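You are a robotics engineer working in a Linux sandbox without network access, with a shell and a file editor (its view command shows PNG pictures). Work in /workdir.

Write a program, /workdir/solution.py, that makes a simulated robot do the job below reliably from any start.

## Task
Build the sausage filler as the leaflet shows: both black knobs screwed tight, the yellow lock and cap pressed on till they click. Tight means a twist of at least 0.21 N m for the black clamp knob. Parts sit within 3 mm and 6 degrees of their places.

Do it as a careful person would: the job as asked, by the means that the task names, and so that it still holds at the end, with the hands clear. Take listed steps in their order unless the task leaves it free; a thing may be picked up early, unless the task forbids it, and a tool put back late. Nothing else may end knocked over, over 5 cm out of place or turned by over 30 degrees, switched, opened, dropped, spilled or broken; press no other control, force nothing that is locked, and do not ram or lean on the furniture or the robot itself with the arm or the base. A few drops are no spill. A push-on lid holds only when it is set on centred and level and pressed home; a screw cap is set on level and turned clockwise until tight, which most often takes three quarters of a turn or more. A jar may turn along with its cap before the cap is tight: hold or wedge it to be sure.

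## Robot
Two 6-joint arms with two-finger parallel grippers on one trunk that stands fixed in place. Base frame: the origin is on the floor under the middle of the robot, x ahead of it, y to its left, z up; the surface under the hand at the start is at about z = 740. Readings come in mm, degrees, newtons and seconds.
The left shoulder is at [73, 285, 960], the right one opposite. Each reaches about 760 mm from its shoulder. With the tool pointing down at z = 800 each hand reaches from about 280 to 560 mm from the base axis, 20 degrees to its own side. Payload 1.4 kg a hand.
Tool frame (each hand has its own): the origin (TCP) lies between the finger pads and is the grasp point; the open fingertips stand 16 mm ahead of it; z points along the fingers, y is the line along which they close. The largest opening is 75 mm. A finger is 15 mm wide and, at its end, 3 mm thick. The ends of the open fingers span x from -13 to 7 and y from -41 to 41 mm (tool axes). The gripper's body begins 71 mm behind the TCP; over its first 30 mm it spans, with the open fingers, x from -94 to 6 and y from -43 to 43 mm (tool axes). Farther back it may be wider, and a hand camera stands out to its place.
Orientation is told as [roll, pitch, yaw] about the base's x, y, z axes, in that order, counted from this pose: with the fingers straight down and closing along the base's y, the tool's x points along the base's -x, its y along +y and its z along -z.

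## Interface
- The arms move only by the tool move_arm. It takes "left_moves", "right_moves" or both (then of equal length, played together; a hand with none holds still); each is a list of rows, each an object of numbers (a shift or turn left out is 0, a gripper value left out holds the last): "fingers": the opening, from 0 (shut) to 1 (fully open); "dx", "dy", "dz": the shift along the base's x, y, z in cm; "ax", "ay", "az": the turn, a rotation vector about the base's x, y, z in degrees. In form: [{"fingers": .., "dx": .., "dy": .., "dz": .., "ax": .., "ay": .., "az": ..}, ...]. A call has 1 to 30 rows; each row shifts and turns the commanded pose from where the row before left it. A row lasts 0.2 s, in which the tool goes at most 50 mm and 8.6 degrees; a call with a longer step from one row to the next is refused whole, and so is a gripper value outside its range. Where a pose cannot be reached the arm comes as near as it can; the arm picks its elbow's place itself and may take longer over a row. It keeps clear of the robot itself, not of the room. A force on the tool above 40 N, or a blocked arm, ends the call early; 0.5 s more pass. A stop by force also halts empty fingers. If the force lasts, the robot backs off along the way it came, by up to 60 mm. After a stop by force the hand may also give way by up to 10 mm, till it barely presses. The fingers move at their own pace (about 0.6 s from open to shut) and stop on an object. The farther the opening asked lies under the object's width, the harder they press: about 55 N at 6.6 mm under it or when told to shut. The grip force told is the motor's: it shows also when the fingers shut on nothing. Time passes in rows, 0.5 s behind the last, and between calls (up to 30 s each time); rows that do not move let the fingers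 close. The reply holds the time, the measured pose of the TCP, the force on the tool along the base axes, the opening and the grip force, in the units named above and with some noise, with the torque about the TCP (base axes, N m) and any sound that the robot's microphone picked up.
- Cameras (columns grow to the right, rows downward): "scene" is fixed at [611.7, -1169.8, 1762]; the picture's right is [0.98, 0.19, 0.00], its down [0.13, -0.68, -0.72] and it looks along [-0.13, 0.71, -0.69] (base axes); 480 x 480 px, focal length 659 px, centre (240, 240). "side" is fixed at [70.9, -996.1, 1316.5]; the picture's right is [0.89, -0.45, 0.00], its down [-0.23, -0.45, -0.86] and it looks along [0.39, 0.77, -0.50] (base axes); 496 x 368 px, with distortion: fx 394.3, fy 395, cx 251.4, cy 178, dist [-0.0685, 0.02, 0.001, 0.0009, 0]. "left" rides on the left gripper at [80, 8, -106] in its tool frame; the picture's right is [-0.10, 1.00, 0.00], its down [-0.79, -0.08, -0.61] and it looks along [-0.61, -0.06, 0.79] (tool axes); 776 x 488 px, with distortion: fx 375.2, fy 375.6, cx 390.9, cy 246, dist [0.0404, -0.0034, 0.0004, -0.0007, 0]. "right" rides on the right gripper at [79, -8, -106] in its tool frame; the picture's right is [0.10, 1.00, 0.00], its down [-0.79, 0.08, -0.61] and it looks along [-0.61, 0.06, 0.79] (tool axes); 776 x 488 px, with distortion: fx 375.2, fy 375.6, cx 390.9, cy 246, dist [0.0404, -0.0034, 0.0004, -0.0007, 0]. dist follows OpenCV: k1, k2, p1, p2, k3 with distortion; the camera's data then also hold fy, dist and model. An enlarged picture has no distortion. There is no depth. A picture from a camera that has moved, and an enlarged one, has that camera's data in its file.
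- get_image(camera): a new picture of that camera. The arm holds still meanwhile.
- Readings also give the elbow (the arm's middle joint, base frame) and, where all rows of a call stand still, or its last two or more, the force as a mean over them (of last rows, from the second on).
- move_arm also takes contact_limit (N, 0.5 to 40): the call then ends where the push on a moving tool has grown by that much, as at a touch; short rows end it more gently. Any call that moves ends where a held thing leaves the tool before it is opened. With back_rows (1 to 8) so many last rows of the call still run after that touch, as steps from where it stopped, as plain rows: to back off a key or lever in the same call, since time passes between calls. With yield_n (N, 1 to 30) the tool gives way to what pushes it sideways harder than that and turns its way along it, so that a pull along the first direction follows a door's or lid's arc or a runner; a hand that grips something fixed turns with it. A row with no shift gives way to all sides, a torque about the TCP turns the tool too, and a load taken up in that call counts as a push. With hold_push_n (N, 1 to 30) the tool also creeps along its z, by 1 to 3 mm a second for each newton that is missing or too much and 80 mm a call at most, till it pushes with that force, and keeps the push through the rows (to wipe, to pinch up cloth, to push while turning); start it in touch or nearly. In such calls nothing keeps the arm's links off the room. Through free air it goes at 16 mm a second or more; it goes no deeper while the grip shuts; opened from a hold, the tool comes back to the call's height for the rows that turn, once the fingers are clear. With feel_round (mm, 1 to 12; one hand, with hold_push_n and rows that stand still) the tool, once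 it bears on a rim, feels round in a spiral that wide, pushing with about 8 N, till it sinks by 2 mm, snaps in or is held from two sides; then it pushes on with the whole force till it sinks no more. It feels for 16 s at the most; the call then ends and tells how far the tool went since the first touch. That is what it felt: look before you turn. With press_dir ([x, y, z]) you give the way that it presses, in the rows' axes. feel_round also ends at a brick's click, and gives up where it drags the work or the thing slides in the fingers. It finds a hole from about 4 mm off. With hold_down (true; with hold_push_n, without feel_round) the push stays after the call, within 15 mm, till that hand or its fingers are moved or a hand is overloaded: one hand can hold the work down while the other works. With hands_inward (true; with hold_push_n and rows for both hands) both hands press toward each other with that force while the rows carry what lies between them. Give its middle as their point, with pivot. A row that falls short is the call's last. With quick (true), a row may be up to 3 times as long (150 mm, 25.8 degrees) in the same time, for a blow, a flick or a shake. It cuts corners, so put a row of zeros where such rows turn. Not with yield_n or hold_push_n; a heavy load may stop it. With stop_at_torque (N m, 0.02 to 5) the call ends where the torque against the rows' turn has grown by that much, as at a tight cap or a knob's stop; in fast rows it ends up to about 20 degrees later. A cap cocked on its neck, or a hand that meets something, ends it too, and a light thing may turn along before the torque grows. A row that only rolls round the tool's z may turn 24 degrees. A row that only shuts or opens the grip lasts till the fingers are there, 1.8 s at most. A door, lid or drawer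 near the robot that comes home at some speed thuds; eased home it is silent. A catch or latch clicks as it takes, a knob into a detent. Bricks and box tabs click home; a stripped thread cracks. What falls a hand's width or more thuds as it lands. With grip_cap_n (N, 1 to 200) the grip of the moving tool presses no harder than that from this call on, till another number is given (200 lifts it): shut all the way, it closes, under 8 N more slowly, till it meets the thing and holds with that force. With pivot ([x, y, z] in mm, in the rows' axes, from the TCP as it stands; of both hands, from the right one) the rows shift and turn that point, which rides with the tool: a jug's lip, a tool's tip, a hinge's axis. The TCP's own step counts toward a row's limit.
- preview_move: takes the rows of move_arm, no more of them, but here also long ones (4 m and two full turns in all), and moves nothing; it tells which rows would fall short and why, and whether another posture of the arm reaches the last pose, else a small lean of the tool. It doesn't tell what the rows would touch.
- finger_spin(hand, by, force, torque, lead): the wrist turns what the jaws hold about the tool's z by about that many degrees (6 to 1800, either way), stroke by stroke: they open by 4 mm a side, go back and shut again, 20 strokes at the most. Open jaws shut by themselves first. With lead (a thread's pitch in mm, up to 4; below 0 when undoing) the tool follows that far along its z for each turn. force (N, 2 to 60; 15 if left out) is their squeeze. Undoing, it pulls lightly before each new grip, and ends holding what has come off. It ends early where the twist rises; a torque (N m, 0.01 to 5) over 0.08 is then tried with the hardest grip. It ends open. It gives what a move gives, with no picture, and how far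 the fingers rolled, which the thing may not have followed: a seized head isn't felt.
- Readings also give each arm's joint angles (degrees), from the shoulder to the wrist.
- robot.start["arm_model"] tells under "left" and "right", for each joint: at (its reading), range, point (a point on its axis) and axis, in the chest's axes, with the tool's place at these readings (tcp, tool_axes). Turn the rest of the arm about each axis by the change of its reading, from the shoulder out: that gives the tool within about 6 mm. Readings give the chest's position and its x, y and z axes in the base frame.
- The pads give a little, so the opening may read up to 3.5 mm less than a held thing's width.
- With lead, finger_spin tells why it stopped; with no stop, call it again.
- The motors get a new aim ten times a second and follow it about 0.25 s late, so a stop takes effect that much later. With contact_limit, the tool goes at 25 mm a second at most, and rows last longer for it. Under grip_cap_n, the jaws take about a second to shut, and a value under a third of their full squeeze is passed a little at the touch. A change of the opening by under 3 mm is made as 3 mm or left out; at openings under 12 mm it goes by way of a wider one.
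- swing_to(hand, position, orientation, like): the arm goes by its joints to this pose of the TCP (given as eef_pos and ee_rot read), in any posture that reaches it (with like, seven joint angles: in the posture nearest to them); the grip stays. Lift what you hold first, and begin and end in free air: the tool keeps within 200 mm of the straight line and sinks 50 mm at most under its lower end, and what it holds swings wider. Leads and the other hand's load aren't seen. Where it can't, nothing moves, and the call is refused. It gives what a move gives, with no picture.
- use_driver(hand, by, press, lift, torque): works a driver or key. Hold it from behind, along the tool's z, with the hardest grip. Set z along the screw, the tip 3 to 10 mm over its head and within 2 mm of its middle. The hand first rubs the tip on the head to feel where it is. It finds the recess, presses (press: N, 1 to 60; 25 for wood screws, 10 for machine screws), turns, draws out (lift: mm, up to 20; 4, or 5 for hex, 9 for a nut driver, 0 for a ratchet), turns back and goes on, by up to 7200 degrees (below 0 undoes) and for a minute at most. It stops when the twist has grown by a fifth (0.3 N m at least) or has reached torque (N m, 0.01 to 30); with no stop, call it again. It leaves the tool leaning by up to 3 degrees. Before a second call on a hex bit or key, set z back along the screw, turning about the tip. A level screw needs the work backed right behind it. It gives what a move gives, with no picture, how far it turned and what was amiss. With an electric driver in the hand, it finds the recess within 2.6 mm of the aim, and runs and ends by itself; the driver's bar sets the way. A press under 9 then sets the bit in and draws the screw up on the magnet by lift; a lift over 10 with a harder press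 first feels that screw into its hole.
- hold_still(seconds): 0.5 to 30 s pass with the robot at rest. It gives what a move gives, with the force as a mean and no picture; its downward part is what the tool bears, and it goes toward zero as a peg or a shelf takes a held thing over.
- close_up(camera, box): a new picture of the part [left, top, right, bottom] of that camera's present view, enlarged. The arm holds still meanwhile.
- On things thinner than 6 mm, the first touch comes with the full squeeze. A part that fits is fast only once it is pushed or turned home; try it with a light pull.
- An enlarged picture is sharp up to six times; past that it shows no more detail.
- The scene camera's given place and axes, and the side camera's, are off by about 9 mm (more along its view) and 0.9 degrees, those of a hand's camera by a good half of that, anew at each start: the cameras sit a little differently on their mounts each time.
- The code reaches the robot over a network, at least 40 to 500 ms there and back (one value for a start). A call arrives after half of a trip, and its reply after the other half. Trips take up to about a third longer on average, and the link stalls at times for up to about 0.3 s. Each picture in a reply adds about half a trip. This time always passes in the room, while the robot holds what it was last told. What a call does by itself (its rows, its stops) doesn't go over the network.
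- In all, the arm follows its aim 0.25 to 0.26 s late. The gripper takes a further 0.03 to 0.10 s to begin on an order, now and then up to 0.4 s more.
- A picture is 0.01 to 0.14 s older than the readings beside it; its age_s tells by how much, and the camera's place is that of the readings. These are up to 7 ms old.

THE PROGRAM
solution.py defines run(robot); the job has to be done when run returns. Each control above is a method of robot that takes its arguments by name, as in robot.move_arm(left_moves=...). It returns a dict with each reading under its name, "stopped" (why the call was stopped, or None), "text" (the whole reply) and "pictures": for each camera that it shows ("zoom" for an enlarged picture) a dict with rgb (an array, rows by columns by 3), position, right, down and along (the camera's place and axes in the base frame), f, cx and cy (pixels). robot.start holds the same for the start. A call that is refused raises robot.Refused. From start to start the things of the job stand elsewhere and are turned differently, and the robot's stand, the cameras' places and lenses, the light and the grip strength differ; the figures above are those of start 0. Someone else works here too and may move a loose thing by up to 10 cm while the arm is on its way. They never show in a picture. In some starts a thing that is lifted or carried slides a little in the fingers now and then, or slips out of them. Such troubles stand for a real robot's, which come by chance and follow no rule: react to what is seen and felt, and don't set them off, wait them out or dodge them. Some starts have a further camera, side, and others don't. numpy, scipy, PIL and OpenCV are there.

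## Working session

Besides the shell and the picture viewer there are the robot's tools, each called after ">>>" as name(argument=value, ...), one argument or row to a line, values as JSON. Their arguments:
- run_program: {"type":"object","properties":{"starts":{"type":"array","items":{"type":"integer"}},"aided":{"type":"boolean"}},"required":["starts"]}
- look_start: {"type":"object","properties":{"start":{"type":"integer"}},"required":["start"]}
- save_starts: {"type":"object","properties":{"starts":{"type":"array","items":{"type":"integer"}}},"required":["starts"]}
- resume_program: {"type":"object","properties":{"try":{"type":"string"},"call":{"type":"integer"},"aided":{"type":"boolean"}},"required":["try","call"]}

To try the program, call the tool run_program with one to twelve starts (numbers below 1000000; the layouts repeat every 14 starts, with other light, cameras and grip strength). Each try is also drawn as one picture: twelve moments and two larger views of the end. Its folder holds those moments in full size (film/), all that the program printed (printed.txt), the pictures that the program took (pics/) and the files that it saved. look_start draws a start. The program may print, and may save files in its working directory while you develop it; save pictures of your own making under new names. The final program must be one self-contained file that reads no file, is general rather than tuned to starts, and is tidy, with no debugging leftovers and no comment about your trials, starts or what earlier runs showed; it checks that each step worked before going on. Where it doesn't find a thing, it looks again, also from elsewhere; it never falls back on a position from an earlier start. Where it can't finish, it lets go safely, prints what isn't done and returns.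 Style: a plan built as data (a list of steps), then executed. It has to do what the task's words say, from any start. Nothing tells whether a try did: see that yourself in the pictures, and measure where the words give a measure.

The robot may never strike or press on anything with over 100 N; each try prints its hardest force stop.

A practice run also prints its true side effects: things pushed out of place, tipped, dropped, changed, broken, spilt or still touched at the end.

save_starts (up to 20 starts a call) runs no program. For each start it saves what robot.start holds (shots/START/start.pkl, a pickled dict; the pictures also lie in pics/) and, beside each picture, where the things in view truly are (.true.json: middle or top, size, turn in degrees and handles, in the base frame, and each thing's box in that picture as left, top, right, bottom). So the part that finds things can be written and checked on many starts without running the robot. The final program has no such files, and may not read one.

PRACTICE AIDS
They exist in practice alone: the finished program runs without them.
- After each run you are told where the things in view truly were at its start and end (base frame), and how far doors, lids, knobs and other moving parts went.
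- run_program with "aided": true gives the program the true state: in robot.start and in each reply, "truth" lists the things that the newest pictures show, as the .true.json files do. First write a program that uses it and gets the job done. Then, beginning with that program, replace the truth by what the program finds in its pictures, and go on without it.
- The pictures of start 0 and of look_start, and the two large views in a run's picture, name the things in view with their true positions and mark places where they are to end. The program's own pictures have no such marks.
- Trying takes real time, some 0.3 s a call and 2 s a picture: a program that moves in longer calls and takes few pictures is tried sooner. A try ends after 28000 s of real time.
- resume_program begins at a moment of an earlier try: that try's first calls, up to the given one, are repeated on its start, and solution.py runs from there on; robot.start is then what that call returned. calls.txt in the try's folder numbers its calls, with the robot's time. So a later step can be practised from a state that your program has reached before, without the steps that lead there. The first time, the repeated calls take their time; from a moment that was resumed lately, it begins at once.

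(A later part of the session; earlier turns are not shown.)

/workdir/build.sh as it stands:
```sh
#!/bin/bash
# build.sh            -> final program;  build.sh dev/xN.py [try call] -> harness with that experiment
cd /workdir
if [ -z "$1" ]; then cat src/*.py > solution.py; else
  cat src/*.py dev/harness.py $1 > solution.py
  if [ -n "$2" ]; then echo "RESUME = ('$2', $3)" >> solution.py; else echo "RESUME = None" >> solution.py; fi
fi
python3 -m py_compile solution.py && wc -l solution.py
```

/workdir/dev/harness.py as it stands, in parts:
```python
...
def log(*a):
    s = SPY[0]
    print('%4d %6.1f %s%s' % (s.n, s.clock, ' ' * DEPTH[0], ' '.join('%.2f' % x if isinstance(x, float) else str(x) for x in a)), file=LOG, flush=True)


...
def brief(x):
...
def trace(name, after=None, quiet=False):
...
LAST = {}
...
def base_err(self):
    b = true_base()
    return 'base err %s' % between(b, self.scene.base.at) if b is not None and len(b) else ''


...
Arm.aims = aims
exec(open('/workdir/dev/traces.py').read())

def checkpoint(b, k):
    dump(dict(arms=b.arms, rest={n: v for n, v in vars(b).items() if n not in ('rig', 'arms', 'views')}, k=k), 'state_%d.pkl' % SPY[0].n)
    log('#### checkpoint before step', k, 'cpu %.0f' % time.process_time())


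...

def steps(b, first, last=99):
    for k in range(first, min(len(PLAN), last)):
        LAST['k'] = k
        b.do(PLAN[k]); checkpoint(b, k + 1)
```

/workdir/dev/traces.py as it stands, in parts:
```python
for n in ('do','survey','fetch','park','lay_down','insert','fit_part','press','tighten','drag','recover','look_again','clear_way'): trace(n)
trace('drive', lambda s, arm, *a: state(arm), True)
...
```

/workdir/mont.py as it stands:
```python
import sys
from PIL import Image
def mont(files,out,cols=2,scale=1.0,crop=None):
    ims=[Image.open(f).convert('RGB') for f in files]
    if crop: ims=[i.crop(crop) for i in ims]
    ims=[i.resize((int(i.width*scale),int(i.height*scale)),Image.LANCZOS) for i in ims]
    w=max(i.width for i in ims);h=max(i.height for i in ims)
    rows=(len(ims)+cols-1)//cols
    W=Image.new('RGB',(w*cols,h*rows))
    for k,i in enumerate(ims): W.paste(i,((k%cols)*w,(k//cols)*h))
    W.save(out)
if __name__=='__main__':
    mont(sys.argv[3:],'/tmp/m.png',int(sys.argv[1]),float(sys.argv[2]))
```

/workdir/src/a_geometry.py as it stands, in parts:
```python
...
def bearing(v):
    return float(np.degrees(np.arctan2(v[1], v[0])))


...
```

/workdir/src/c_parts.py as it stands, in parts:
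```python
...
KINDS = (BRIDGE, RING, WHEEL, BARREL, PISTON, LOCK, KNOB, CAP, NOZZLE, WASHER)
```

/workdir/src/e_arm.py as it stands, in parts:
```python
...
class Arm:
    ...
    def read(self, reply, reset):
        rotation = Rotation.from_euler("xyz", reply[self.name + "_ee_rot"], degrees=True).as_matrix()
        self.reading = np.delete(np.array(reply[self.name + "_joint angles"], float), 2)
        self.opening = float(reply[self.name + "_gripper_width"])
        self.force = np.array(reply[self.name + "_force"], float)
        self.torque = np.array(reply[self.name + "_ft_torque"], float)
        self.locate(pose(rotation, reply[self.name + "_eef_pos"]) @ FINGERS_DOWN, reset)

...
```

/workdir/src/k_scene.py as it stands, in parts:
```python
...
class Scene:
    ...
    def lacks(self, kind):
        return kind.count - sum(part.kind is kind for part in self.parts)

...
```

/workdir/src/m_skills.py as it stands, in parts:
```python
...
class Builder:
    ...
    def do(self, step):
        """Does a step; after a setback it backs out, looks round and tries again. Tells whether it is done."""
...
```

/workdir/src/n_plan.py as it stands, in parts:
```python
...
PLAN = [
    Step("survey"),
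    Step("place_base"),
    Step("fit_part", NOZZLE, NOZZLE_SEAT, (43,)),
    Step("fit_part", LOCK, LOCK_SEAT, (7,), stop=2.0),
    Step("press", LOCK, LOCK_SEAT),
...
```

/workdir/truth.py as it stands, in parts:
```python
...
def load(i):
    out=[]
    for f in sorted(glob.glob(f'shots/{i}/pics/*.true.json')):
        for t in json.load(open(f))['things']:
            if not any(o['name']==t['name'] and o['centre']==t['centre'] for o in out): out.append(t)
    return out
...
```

```bash
cd /workdir && python3 mont.py 2 1.6 start0/pics/000_scene.png start0/pics/000_side.png; cat dev/off.py | head -120; cat dev/pick.py dev/x5.py; ls runs | tail -20
```

```text
# offline helpers
import glob, json, pickle, os, sys, time
for f in sorted(glob.glob('/workdir/src/[a-y]_*.py')): exec(compile(open(f).read(),f,'exec'))
np.set_printoptions(precision=2, suppress=True, linewidth=170)
from PIL import Image
def loadpic(stem):
    p=json.load(open(stem+'.json')); p['rgb']=np.array(Image.open(stem+'.png').convert('RGB')); return p
def overlay(view,bodies,others=(),scale=1,rot=True,gain=1.0,box=None):
    im=cv2.resize(np.clip((np.exp(view.tone)-25)*float(gain),0,255).astype(np.uint8),None,fx=scale,fy=scale,interpolation=cv2.INTER_CUBIC)
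    for b in bodies:
        t=Trace(view,b,(*bodies,*others))
        if len(t.contours)==0: continue
        for u,v in (t.project()[1]+0.5)*scale-0.5: cv2.circle(im,(int(u*16),int(v*16)),16,(0,255,0),-1,cv2.LINE_AA,4)
    if box is not None: im=im[int(box[1]*scale):int(box[3]*scale),int(box[0]*scale):int(box[2]*scale)]
    return im[::-1,::-1] if rot else im
def sheet(ims,cols=2,out='/tmp/m.png',scale=1):
    w=max(i.shape[1] for i in ims);h=max(i.shape[0] for i in ims)
    W=Image.new('RGB',(w*cols,h*((len(ims)+cols-1)//cols)))
    for k,i in enumerate(ims): W.paste(Image.fromarray(np.ascontiguousarray(i)),((k%cols)*w,(k//cols)*h))
    if scale!=1: W=W.resize((int(W.width*scale),int(W.height*scale)),Image.LANCZOS)
    W.save(out)
def dimfit(make,d,keys,pairs,free,reaches=(2,1,0.6,0.4),others=()):
    """pairs: list of (view, body); all bodies get shape make(d); free: bodies with slack"""
    from scipy.optimize import least_squares
    for reach in reaches:
        sh=make(d); tr=[]
        for v,b in pairs:
            b.shape=sh; t=Trace(v,b,(b,*others)); t.eye=carry(inverse(b.at),v.eye); allc=sh.contours(t.eye)
            t.mask=v.sees(carry(b.at,allc[:,:3]),(b,*others))
            if t.mask.sum()<4: continue
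            t.search(reach); _,miss,_,w=t.misfit(0.5*reach); _,px,_,n=t.project()
            t.n=n; t.e=px+n*(miss*t.scale)[:,None]; t.w=np.sqrt(w); tr.append(t)
        a0=[b.at for b in free]; x0=np.array([d[k] for k in keys],float); nf=6*len(free)
        sl=np.concatenate([b.slack for b in free])
        def res(x):
            for i,b in enumerate(free): b.at=nudged(a0[i],x[6*i:6*i+6])
            dd=dict(d); dd.update(zip(keys,x[nf:])); s=make(dd); r=[0.3*x[:nf]/sl,0.05*(x[nf:]-x0)]
            for t in tr:
                c=s.contours(t.eye)
                if len(c)!=len(t.mask): r.append(np.zeros(len(t.w))); continue
                c=c[t.mask]
                r.append(t.w*((t.view.project(carry(t.body.at,c[:,:3]))[0]-t.e)*t.n).sum(1))
            return np.concatenate(r)
        s=least_squares(res,np.r_[np.zeros(nf),x0],loss='soft_l1',f_scale=0.7,diff_step=None,max_nfev=8); r=res(s.x)
        d.update(zip(keys,s.x[nf:].tolist()))
    for v,b in pairs: b.shape=make(d)
    print({k:round(d[k],2) for k in keys},'rms px %.2f'%np.sqrt(np.mean(r**2)))

def load_run(path):
    D=pickle.load(open(path+'/log.pkl','rb')); arms={}
    for l in D['log']:
        if l['h'] not in arms:
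            a=arms[l['h']]=Arm.__new__(Arm); a.name=l['h']; a.side=1 if l['h']=='left' else -1; a.offsets=np.zeros(6); a.root=np.eye(4); a.mount=a.seen_mount=l['mount']; a.opening=l['opening']; a.held=None
    return D,arms
def mkview(arms,l):
    a=arms[l['h']]; a.sensed=l['sensed']; a.opening=l['opening']; return a.view(l['pic'])

def load_cal(st):
    D,arms=load_run(f'runs/012_start{st}'); c,B=pickle.load(open('dev/cal012.pkl','rb'))[st]
    for h,a in arms.items(): a.offsets,a.mount,a.root=c[h]
    return D,arms,B

def load_survey(st):
    import glob as g
    D=pickle.load(open(g.glob(f'/workdir/runs/01[67]_start{st}/survey.pkl')[0],'rb')); arms={}
    for v in D['arms']:
        a=Arm.__new__(Arm); vars(a).update(v); a.push=np.zeros(6); arms[a.name]=a
    return arms,[(arms[h],q,p) for h,q,p in D['shots']],D['base']
LAYOUTS=pickle.load(open('/workdir/dev/layouts.pkl','rb'))
def nameof(t):
    if hasattr(t,'kind'): return t.kind.name
    for k,v in globals().items():
        if v is getattr(t,'shape',0): return k
    return type(t).__name__
def why(arm,joints,opening,obstacles,load=None):
    own = hand_skin(opening) if load is None else np.vstack([hand_skin(opening), load])
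    L=link_points(arm,joints); P=np.vstack([carry(arm.tools(joints),own),L]); rest=np.r_[np.zeros(len(own)-len(HAND_MARGINS)),np.full(len(L),LINK_RADIUS+5)]
    R=[(t.gaps(P)-np.r_[HAND_MARGINS,rest],nameof(t)) for t in (Body(STAND,np.eye(4)),*obstacles)]+[(P[:,2]-TABLE-np.r_[TABLE_MARGINS,rest],'table')]
    g,n=min(R,key=lambda r:r[0].min()); k=g.argmin()
    return '%s %.1f at %s'%(n,g[k],own[k].round() if k<len(own) else 'link%d'%(k-len(own)))
import collections
def why_take(arms,S,part,rough=True,n=6):
    C=collections.Counter()
    for arm in arms:
        grips=[g for g in part.kind.grips if rough or not g.rough]; src=part.at@part.kind.symmetry
        H=hold_costs(arm,grips,src,HOVER)
        for g,h in zip(grips,H):
            for k in np.flatnonzero(np.isfinite(h)):
                T=src[k]@g.tool
                if has_room(arm,T,g.opening,HOVER,S.obstacles()): C[arm.name,'ok','rough'*g.rough]+=1
                else:
                    J=arm.solve(np.array([shift(z=z)@T for z in spaced(0,HOVER,14)])); j=clearance(arm,J,g.opening,S.obstacles()).argmin()
                    C[arm.name,why(arm,J[j],g.opening,S.obstacles()).rsplit(' at',1)[0].rsplit(' ',1)[0]]+=1
    return C.most_common(12)
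def why_seat(arms,S,part,seat,rise):
    C=collections.Counter()
    for arm in arms:
        grips=[g for g in part.kind.grips if not g.rough]; src=seat@part.kind.symmetry
        H=hold_costs(arm,grips,src,rise); ob=S.obstacles(part)
        for g,h in zip(grips,H):
            for k in np.flatnonzero(np.isfinite(h)):
                T=src[k]@g.tool
                if has_room(arm,T,freed(g),rise,ob): C[arm.name,'ok',round(180-lean(T))]+=1
                else:
                    J=arm.solve(np.array([shift(z=z)@T for z in spaced(0,rise,14)])); j=clearance(arm,J,freed(g),ob).argmin()
                    C[arm.name,why(arm,J[j],freed(g),ob).rsplit(' at',1)[0].rsplit(' ',1)[0]]+=1
    return C.most_common(12)
def scatter(x,y,cols,title='',size=(420,330)):
    W,H=size; im=np.full((H,W,3),255,np.uint8); x=np.asarray(x,float); y=np.asarray(y,float)
    def ticks(v):
        lo,hi=v.min(),v.max(); hi=max(hi,lo+1e-3); s=10**np.floor(np.log10((hi-lo)/4)); s*=[k for k in (1,2,5,10) if (hi-lo)/(s*k)<=8][0]
        return np.floor(lo/s)*s,np.ceil(hi/s)*s,s
    x0,x1,xs=ticks(x); y0,y1,ys=ticks(y); X=lambda v:int(40+(v-x0)/(x1-x0)*(W-50)); Y=lambda v:int(H-22-(v-y0)/(y1-y0)*(H-40))
    for v in np.arange(x0,x1+xs/2,xs): cv2.line(im,(X(v),Y(y0)),(X(v),Y(y1)),(220,220,220)); cv2.putText(im,'%g'%round(v,3),(X(v)-10,H-6),0,.38,(0,0,0))
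    for v in np.arange(y0,y1+ys/2,ys): cv2.line(im,(X(x0),Y(v)),(X(x1),Y(v)),(220,220,220)); cv2.putText(im,'%g'%round(v,3),(2,Y(v)+4),0,.38,(0,0,0))
    C=[(220,0,0),(255,160,0),(0,0,220),(0,190,220),(0,150,0),(150,0,150),(0,0,0),(130,130,130),(120,70,0),(255,0,255)]
    for a,b,c in zip(x,y,cols): cv2.circle(im,(X(a),Y(b)),2,C[int(c)%10],-1)
    cv2.putText(im,title,(45,13),0,.45,(0,0,0)); return im
import pickle as _pk
def _named():
    g=globals(); d={k:v for k,v in g.items() if isinstance(v,(Kind,Shape)) or (isinstance(v,type) and v.__name__==k and k in('Arm','Scene','Part','Body','Boards','Move','Grip','Group','View','Shape','Step'))}
    d.update({'shape '+k:v.shape for k,v in list(d.items()) if isinstance(v,Kind)}); return d
def dump(obj,path):
    ids={id(v):k for k,v in _named().items()}
    class P(_pk.Pickler):
        def persistent_id(self,o): return ids.get(id(o))
    with open(path,'wb') as f: P(f).dump(obj)
def undump(path):
    d=_named()
    class U(_pk.Unpickler):
        def persistent_load(self,k): return d[k]
    with open(path,'rb') as f: return U(f).load()
def experiment(b, first):
    arm = b.arms[1]; R = b.rig.robot._r
    b.rig.fingers(arm, 46)
    def ask(tool):
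        T = chain(arm.side, arm.aim)[0]; rows = []
        way = [shift(110, 0, 200) @ tool, shift(110, 0, 0) @ tool] + [shift(x) @ tool for x in range(100, -41, -5)][:28]
        for W in way:
            s = between(T, W) * (0.1, 0.1, 0.1, 1, 1, 1); rows.append(dict(zip(("dx", "dy", "dz", "ax", "ay", "az"), s.tolist()))); T = W
        return R.preview_move(right_moves=rows)['text']
    for head, tilt, z in ((90, 0, 756), (0, 0, 756), (0, -24, 756), (90, 0, 800), (90, 0, 700), (-90, 0, 756)):
        y = -120 if head >= 0 else -500
        log(head, tilt, z, ask(hand_at((200, y, z), head, tilt))[:900])
017_start7
017_start8
017_start9
018_start2
018_start3
018_start7
019_start11
019_start3
019_start7
020_start11
021_start11
022_start11
023_start11
024_start11
025_start11
026_start11
027_start11
028_start11
029_start11
030_start2
```

View /tmp/m.png

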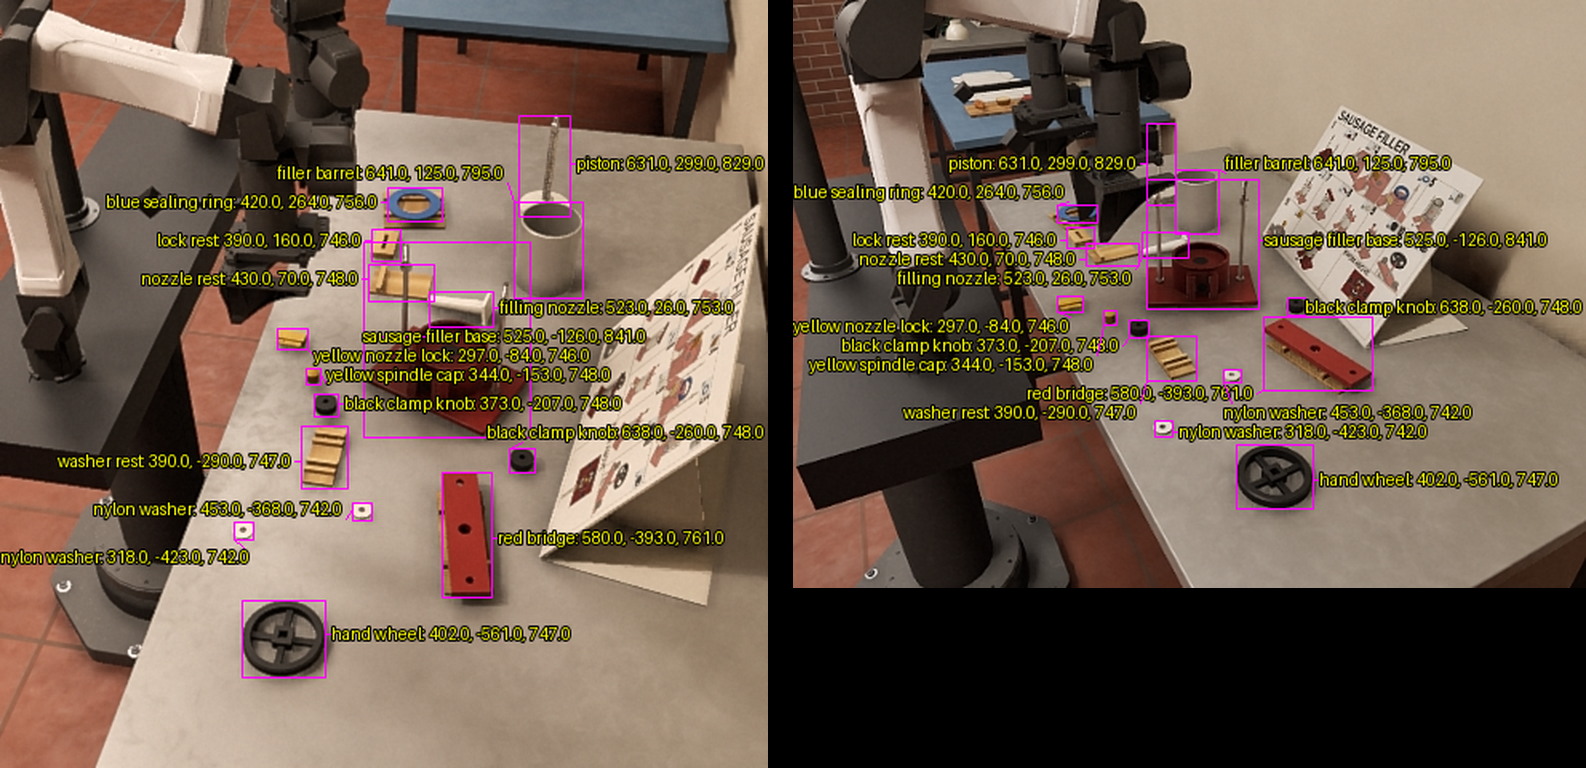

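```bash
cd /workdir && python3 - <<'E'
import re
h=open('dev/harness.py').read()
h=h[:h.index('def steps(b, first')]+'''def steps(b, first, last=99):
    for k in range(first, min(len(PLAN), last)):
        LAST['k'] = k
        if not b.do(PLAN[k]):
            log('#### FAILED', str(PLAN[k])); _print('FAILED', PLAN[k]); checkpoint(b, k); return False
        checkpoint(b, k + 1)
    return True


_print = print


def print(*a, **k):
    if a and str(a[0]).startswith('Setback'):
        tb = traceback.extract_tb(sys.exc_info()[2]); log('!!!!', a[0], ' < '.join(f.name for f in tb[::-1] if f.name != 'g'))
        _print(SPY[0].n, a[0][9:70])
    else: _print(*a, **k)
'''
open('dev/harness.py','w').write(h)
t=open('dev/traces.py').read()
t=t.replace("'drag','recover','look_again','clear_way'): trace(n)","'place_base','back_out'): trace(n)")
t+='''trace('pull', lambda s, *a: base_err(s))
trace('overlook', lambda s, *a: base_err(s), True)
def scene_report(s, *a):
    S = s.scene
    return base_err(s) + ' at %s yaw %.0f lacks %s' % (S.base.at[:2, 3], bearing(S.base.at[:, 0]), [k.name for k in KINDS if S.lacks(k)])
trace('look_round', scene_report)
trace('watch', lambda s, *a: brief(s.watcher), True)
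'''
open('dev/traces.py','w').write(t)
E
cat > dev/x6.py <<'E'
ATTEMPTS = 2
def experiment(b, first):
    steps(b, first)
E
./build.sh dev/x6.py; python3 - <<'E'
import pickle,numpy as np
L=pickle.load(open('/workdir/dev/layouts.pkl','rb'))
print(type(L), type(L[0]))
import collections
D=collections.defaultdict(list)
for k in range(14):
    l=L[k]
    for t in (l if isinstance(l,list) else l.values()):
        ts=t if isinstance(t,list) else [t]
        for t in ts: D[t['name']].append((round(t['centre'][0]),round(t['centre'][1]),k))
for n,v in D.items(): print(n,sorted(v)[:4], max(round(min(np.hypot(x-60,y-300),np.hypot(x-60,y+300))) for x,y,k in v))
E
```

```text
2658 solution.py
<class 'dict'> <class 'list'>
sausage filler base [(385, -169, 3), (399, -200, 2), (414, -232, 11), (472, -152, 7)] 647
filling nozzle [(223, -71, 2), (267, -185, 11), (304, -78, 6), (314, 267, 3)] 683
blue sealing ring [(246, 312, 5), (344, 358, 6), (363, 319, 8), (414, 255, 12)] 434
filler barrel [(363, -158, 12), (454, 382, 5), (506, 56, 3), (551, 248, 10)] 688
piston [(277, 468, 5), (462, -57, 11), (525, 323, 8), (529, 322, 6)] 713
red bridge [(426, -445, 11), (438, -487, 2), (503, -338, 8), (531, -411, 3)] 638
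nylon washer [(222, -260, 2), (251, -303, 11), (261, -321, 3), (280, -36, 8)] 632
hand wheel [(297, -608, 2), (300, -469, 8), (363, -552, 12), (369, -391, 6)] 563
yellow nozzle lock [(219, 112, 11), (236, -105, 8), (297, -84, 0), (348, -65, 5)] 644
black clamp knob [(201, -453, 11), (209, -207, 2), (229, 74, 5), (248, -207, 8)] 675
yellow spindle cap [(344, -391, 11), (344, -153, 0), (355, -419, 3), (357, -314, 7)] 688
washer rest [(290, -390, 2), (290, -390, 11), (340, -340, 3), (340, -240, 6)] 517
nozzle rest [(325, 141, 5), (329, 45, 6), (330, -30, 2), (330, -30, 11)] 505
lock rest [(233, 177, 5), (290, 60, 2), (290, 60, 11), (340, 110, 3)] 425
seal board [(246, 312, 5), (344, 358, 6), (414, 255, 12), (420, 210, 7)] 434
bridge rest [(438, -487, 2), (552, -345, 7), (564, -402, 12), (572, -250, 6)] 604
sausage filler leaflet [(774, -390, 12)] 720
```

>>> run_program(
  starts=[13,3,7,8,10,11],
  aided=true,
)

```text
start 13: the program ran to its end; ended at 840 s after 378 calls; force stops 0; side effects: none; picture: runs/031_start13/film.png
truly, at the start (base frame, mm): sausage filler base middle [562.0, -69.0, 841.0], turned 94.0 degrees; filling nozzle middle [362.0, 196.0, 753.0], turned 5.0 degrees; blue sealing ring middle [455.0, 337.0, 756.0], turned -93.0 degrees; filler barrel middle [597.0, 124.0, 795.0], turned -174.0 degrees; piston middle [661.0, 364.0, 829.0], turned -123.0 degrees; red bridge middle [612.0, -291.0, 761.0], turned -95.0 degrees; nylon washer middle [443.0, -116.0, 742.0], turned 148.0 degrees; nylon washer middle [345.0, -299.0, 742.0], turned 159.0 degrees; hand wheel middle [529.0, -462.0, 747.0], turned 54.0 degrees; yellow nozzle lock middle [554.0, 408.0, 746.0], turned 162.0 degrees; black clamp knob middle [451.0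, -333.0, 748.0], turned -92.0 degrees; black clamp knob middle [382.0, -74.0, 748.0], turned -112.0 degrees; yellow spindle cap middle [370.0, -413.0, 748.0], turned -57.0 degrees; washer rest middle [440.0, -240.0, 747.0], turned -90.0 degrees; lock rest middle [440.0, 210.0, 746.0], turned -90.0 degrees; nozzle rest middle [480.0, 120.0, 748.0], turned -90.0 degrees
truly, at the end (base frame, mm): sausage filler base middle [436.0, -72.0, 841.0], turned 169.0 degrees; filling nozzle middle [454.0, 23.0, 773.0], turned 169.0 degrees; blue sealing ring middle [434.0, -77.0, 797.0], turned 122.0 degrees; filler barrel middle [435.0, -76.0, 854.0], turned 161.0 degrees; piston middle [435.0, -76.0, 888.0], turned 165.0 degrees; red bridge middle [438.0, -551.0, 745.0], turned 133.0 degrees; nylon washer middle [513.0, -275.0, 742.0], turned 114.0 degrees; nylon washer middle [345.0, -299.0, 742.0], turned 159.0 degrees; hand wheel middle [529.0, -462.0, 747.0], turned 54.0 degrees; yellow nozzle lock middle [446.0, -19.0, 807.0], turned -11.0 degrees; black clamp knob middle [451.0, -333.0, 748.0], turned -92.0 degrees; black clamp knob middle [354.0, -209.0, 748.0], turned -117.0 degrees; yellow spindle cap middle [370.0, -413.0, 748.0], turned -57.0 degrees; washer rest middle [440.0, -240.0, 747.0], turned -90.0 degrees; bridge rest middle [613.0, -290.0, 748.0], turned -97.0 degrees; sausage filler leaflet middle [792.0, -401.0, 873.0], turned -90.0 degrees
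CRASH TypeError('catching classes that do not inherit from BaseException is not allowed')
calls 378 clock 840 cpu 125

start 3: the program ran to its end; ended at 308 s after 99 calls; force stops 0; side effects: none; picture: runs/031_start3/film.png
truly, at the start (base frame, mm): sausage filler base middle [385.0, -169.0, 841.0], turned -104.0 degrees; filling nozzle middle [314.0, 267.0, 753.0], turned -23.0 degrees; blue sealing ring middle [416.0, 243.0, 756.0], turned -92.0 degrees; filler barrel middle [506.0, 56.0, 795.0], turned -116.0 degrees; piston middle [601.0, -206.0, 829.0], turned -39.0 degrees; red bridge middle [531.0, -411.0, 761.0], turned -95.0 degrees; nylon washer middle [261.0, -321.0, 742.0], turned -47.0 degrees; nylon washer middle [352.0, -494.0, 742.0], turned -95.0 degrees; hand wheel middle [475.0, -564.0, 747.0], turned 86.0 degrees; yellow nozzle lock middle [644.0, 170.0, 746.0], turned -9.0 degrees; black clamp knob middle [257.0, -181.0, 748.0], turned -107.0 degrees; black clamp knob middle [636.0, -338.0, 748.0], turned -21.0 degrees; yellow spindle cap middle [355.0, -419.0, 748.0], turned 120.0 degrees; lock rest middle [340.0, 110.0, 746.0], turned -90.0 degrees; nozzle rest middle [380.0, 20.0, 748.0], turned -90.0 degrees; washer rest middle [340.0, -340.0, 747.0], turned -90.0 degrees
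truly, at the end (base frame, mm): sausage filler base middle [399.0, -173.0, 841.0], turned -100.0 degrees; filling nozzle middle [314.0, 267.0, 753.0], turned -23.0 degrees; blue sealing ring middle [416.0, 243.0, 756.0], turned -92.0 degrees; filler barrel middle [506.0, 56.0, 795.0], turned -116.0 degrees; piston middle [601.0, -206.0, 829.0], turned -39.0 degrees; red bridge middle [531.0, -411.0, 761.0], turned -95.0 degrees; nylon washer middle [261.0, -321.0, 742.0], turned -47.0 degrees; nylon washer middle [352.0, -494.0, 742.0], turned -95.0 degrees; hand wheel middle [475.0, -564.0, 747.0], turned 86.0 degrees; yellow nozzle lock middle [644.0, 170.0, 746.0], turned -9.0 degrees; black clamp knob middle [257.0, -181.0, 748.0], turned -107.0 degrees; black clamp knob middle [636.0, -338.0, 748.0], turned -21.0 degrees; yellow spindle cap middle [355.0, -419.0, 748.0], turned 120.0 degrees; washer rest middle [340.0, -340.0, 747.0], turned -90.0 degrees; nozzle rest middle [380.0, 20.0, 748.0], turned -90.0 degrees; bridge rest middle [531.0, -411.0, 748.0], turned -95.0 degrees
CRASH TypeError('catching classes that do not inherit from BaseException is not allowed')
calls 99 clock 308 cpu 86

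start 7: the program ran to its end; ended at 446 s after 195 calls; force stops 0; side effects: none; picture: runs/031_start7/film.png
truly, at the start (base frame, mm): sausage filler base middle [472.0, -152.0, 841.0], turned -169.0 degrees; filling nozzle middle [627.0, 202.0, 753.0], turned -56.0 degrees; blue sealing ring middle [420.0, 210.0, 756.0], turned -90.0 degrees; filler barrel middle [717.0, -98.0, 795.0], turned -141.0 degrees; piston middle [733.0, 66.0, 829.0], turned -169.0 degrees; red bridge middle [552.0, -345.0, 761.0], turned -91.0 degrees; nylon washer middle [378.0, -499.0, 742.0], turned -166.0 degrees; nylon washer middle [598.0, -631.0, 742.0], turned -103.0 degrees; hand wheel middle [512.0, -507.0, 747.0], turned 92.0 degrees; yellow nozzle lock middle [355.0, 19.0, 746.0], turned 3.0 degrees; black clamp knob middle [640.0, -285.0, 748.0], turned -176.0 degrees; black clamp knob middle [732.0, -233.0, 748.0], turned 148.0 degrees; yellow spindle cap middle [357.0, -314.0, 748.0], turned -162.0 degrees; washer rest middle [440.0, -340.0, 747.0], turned -90.0 degrees; lock rest middle [440.0, 110.0, 746.0], turned -90.0 degrees; nozzle rest middle [480.0, 20.0, 748.0], turned -90.0 degrees
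truly, at the end (base frame, mm): sausage filler base middle [435.0, -163.0, 841.0], turned -157.0 degrees; filling nozzle middle [398.0, -74.0, 773.0], turned -157.0 degrees; blue sealing ring middle [437.0, -167.0, 800.0], turned -90.0 degrees; filler barrel middle [715.0, -101.0, 795.0], turned -142.0 degrees; piston middle [733.0, 66.0, 829.0], turned -169.0 degrees; red bridge middle [552.0, -345.0, 761.0], turned -91.0 degrees; nylon washer middle [378.0, -499.0, 742.0], turned -166.0 degrees; nylon washer middle [598.0, -631.0, 742.0], turned -103.0 degrees; hand wheel middle [512.0, -507.0, 747.0], turned 92.0 degrees; yellow nozzle lock middle [414.0, -114.0, 807.0], turned 23.0 degrees; black clamp knob middle [640.0, -285.0, 748.0], turned -176.0 degrees; black clamp knob middle [732.0, -233.0, 748.0], turned 148.0 degrees; yellow spindle cap middle [357.0, -314.0, 748.0], turned -162.0 degrees; bridge rest middle [552.0, -345.0, 748.0], turned -91.0 degrees; nozzle rest middle [480.0, 20.0, 748.0], turned -90.0 degrees; washer rest middle [440.0, -340.0, 747.0], turned -90.0 degrees
CRASH TypeError('catching classes that do not inherit from BaseException is not allowed')
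calls 195 clock 446 cpu 82

start 8: the program ran to its end; ended at 629 s after 280 calls; force stops 0; side effects: wf nozzle is still touched; picture: runs/031_start8/film.png
truly, at the start (base frame, mm): sausage filler base middle [532.0, -52.0, 841.0], turned 114.0 degrees; filling nozzle middle [357.0, -88.0, 753.0], turned 135.0 degrees; blue sealing ring middle [363.0, 319.0, 756.0], turned -94.0 degrees; filler barrel middle [723.0, 117.0, 795.0], turned 129.0 degrees; piston middle [525.0, 323.0, 829.0], turned -74.0 degrees; red bridge middle [503.0, -338.0, 761.0], turned -93.0 degrees; nylon washer middle [280.0, -36.0, 742.0], turned -109.0 degrees; nylon washer middle [370.0, 3.0, 742.0], turned -152.0 degrees; hand wheel middle [300.0, -469.0, 747.0], turned -148.0 degrees; yellow nozzle lock middle [236.0, -105.0, 746.0], turned -86.0 degrees; black clamp knob middle [248.0, -207.0, 748.0], turned 2.0 degrees; black clamp knob middle [387.0, -373.0, 748.0], turned -171.0 degrees; yellow spindle cap middle [599.0, -259.0, 748.0], turned -20.0 degrees; washer rest middle [340.0, -240.0, 747.0], turned -90.0 degrees; nozzle rest middle [380.0, 120.0, 748.0], turned -90.0 degrees; lock rest middle [340.0, 210.0, 746.0], turned -90.0 degrees
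truly, at the end (base frame, mm): sausage filler base middle [448.0, -79.0, 841.0], turned 60.0 degrees; filling nozzle middle [532.0, -124.0, 821.0], turned 60.0 degrees; blue sealing ring middle [363.0, 319.0, 756.0], turned -94.0 degrees; filler barrel middle [723.0, 117.0, 795.0], turned 129.0 degrees; piston middle [525.0, 323.0, 829.0], turned -74.0 degrees; red bridge middle [503.0, -338.0, 761.0], turned -93.0 degrees; nylon washer middle [280.0, -36.0, 742.0], turned -109.0 degrees; nylon washer middle [278.0, 54.0, 742.0], turned -166.0 degrees; hand wheel middle [300.0, -469.0, 747.0], turned -148.0 degrees; yellow nozzle lock middle [236.0, -105.0, 746.0], turned -86.0 degrees; black clamp knob middle [248.0, -207.0, 748.0], turned 2.0 degrees; black clamp knob middle [387.0, -373.0, 748.0], turned -171.0 degrees; yellow spindle cap middle [599.0, -259.0, 748.0], turned -20.0 degrees; washer rest middle [340.0, -240.0, 747.0], turned -90.0 degrees; bridge rest middle [503.0, -338.0, 748.0], turned -93.0 degrees; nozzle rest middle [380.0, 120.0, 748.0], turned -90.0 degrees
CRASH TypeError('catching classes that do not inherit from BaseException is not allowed')
calls 280 clock 629 cpu 93

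start 10: the program ran to its end; ended at 768 s after 298 calls; force stops 0; side effects: wf nozzle is still touched; picture: runs/031_start10/film.png
truly, at the start (base frame, mm): sausage filler base middle [514.0, -11.0, 841.0], turned 89.0 degrees; filling nozzle middle [671.0, 83.0, 753.0], turned -144.0 degrees; blue sealing ring middle [436.0, 406.0, 756.0], turned -106.0 degrees; filler barrel middle [551.0, 248.0, 795.0], turned -100.0 degrees; piston middle [756.0, 229.0, 829.0], turned 97.0 degrees; red bridge middle [636.0, -253.0, 761.0], turned -92.0 degrees; nylon washer middle [535.0, -156.0, 742.0], turned 67.0 degrees; nylon washer middle [427.0, -284.0, 742.0], turned -111.0 degrees; hand wheel middle [610.0, -418.0, 747.0], turned -68.0 degrees; yellow nozzle lock middle [560.0, 158.0, 746.0], turned 146.0 degrees; black clamp knob middle [326.0, -80.0, 748.0], turned -132.0 degrees; black clamp knob middle [391.0, -19.0, 748.0], turned 70.0 degrees; yellow spindle cap middle [387.0, 41.0, 748.0], turned 173.0 degrees; washer rest middle [390.0, -190.0, 747.0], turned -90.0 degrees; nozzle rest middle [430.0, 170.0, 748.0], turned -90.0 degrees; lock rest middle [390.0, 260.0, 746.0], turned -90.0 degrees
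truly, at the end (base frame, mm): sausage filler base middle [384.0, -1.0, 841.0], turned 166.0 degrees; filling nozzle middle [408.0, 91.0, 822.0], turned 166.0 degrees; blue sealing ring middle [436.0, 406.0, 756.0], turned -106.0 degrees; filler barrel middle [551.0, 248.0, 795.0], turned -100.0 degrees; piston middle [756.0, 229.0, 829.0], turned 97.0 degrees; red bridge middle [636.0, -253.0, 761.0], turned -92.0 degrees; nylon washer middle [535.0, -156.0, 742.0], turned 67.0 degrees; nylon washer middle [427.0, -284.0, 742.0], turned -111.0 degrees; hand wheel middle [610.0, -418.0, 747.0], turned -68.0 degrees; yellow nozzle lock middle [337.0, 564.0, 746.0], turned -50.0 degrees; black clamp knob middle [319.0, -153.0, 748.0], turned -151.0 degrees; black clamp knob middle [375.0, -418.0, 748.0], turned -4.0 degrees; yellow spindle cap middle [305.0, 230.0, 748.0], turned -175.0 degrees; nozzle rest middle [430.0, 170.0, 748.0], turned -90.0 degrees; lock rest middle [390.0, 260.0, 746.0], turned -90.0 degrees; washer rest middle [390.0, -190.0, 747.0], turned -90.0 degrees
CRASH TypeError('catching classes that do not inherit from BaseException is not allowed')
calls 298 clock 768 cpu 94

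start 11: the program ran to its end; ended at 342 s after 125 calls; force stops 1, the hardest at 42 N; side effects: none; picture: runs/031_start11/film.png
truly, at the start (base frame, mm): sausage filler base middle [414.0, -232.0, 841.0], turned -88.0 degrees; filling nozzle middle [267.0, -185.0, 753.0], turned 42.0 degrees; blue sealing ring middle [415.0, 120.0, 756.0], turned -56.0 degrees; filler barrel middle [607.0, 8.0, 795.0], turned -25.0 degrees; piston middle [462.0, -57.0, 829.0], turned 9.0 degrees; red bridge middle [426.0, -445.0, 761.0], turned -114.0 degrees; nylon washer middle [534.0, -494.0, 742.0], turned 170.0 degrees; nylon washer middle [251.0, -303.0, 742.0], turned -11.0 degrees; hand wheel middle [494.0, -610.0, 747.0], turned -102.0 degrees; yellow nozzle lock middle [219.0, 112.0, 746.0], turned -56.0 degrees; black clamp knob middle [201.0, -453.0, 748.0], turned -109.0 degrees; black clamp knob middle [600.0, -172.0, 748.0], turned -68.0 degrees; yellow spindle cap middle [344.0, -391.0, 748.0], turned 19.0 degrees; washer rest middle [290.0, -390.0, 747.0], turned -90.0 degrees; nozzle rest middle [330.0, -30.0, 748.0], turned -90.0 degrees; lock rest middle [290.0, 60.0, 746.0], turned -90.0 degrees
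truly, at the end (base frame, mm): sausage filler base middle [407.0, -227.0, 841.0], turned -102.0 degrees; filling nozzle middle [319.0, -214.0, 780.0], turned -102.0 degrees; blue sealing ring middle [415.0, 120.0, 756.0], turned -56.0 degrees; filler barrel middle [607.0, 8.0, 795.0], turned -25.0 degrees; piston middle [462.0, -57.0, 829.0], turned 9.0 degrees; red bridge middle [426.0, -445.0, 761.0], turned -114.0 degrees; nylon washer middle [534.0, -494.0, 742.0], turned 170.0 degrees; nylon washer middle [251.0, -303.0, 742.0], turned -11.0 degrees; hand wheel middle [494.0, -610.0, 747.0], turned -102.0 degrees; yellow nozzle lock middle [219.0, 112.0, 746.0], turned -56.0 degrees; black clamp knob middle [201.0, -453.0, 748.0], turned -109.0 degrees; black clamp knob middle [600.0, -172.0, 748.0], turned -68.0 degrees; yellow spindle cap middle [344.0, -391.0, 748.0], turned 19.0 degrees; washer rest middle [290.0, -390.0, 747.0], turned -90.0 degrees; nozzle rest middle [330.0, -30.0, 748.0], turned -90.0 degrees; lock rest middle [290.0, 60.0, 746.0], turned -90.0 degrees
CRASH TypeError('catching classes that do not inherit from BaseException is not allowed')
calls 125 clock 339 cpu 69
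```

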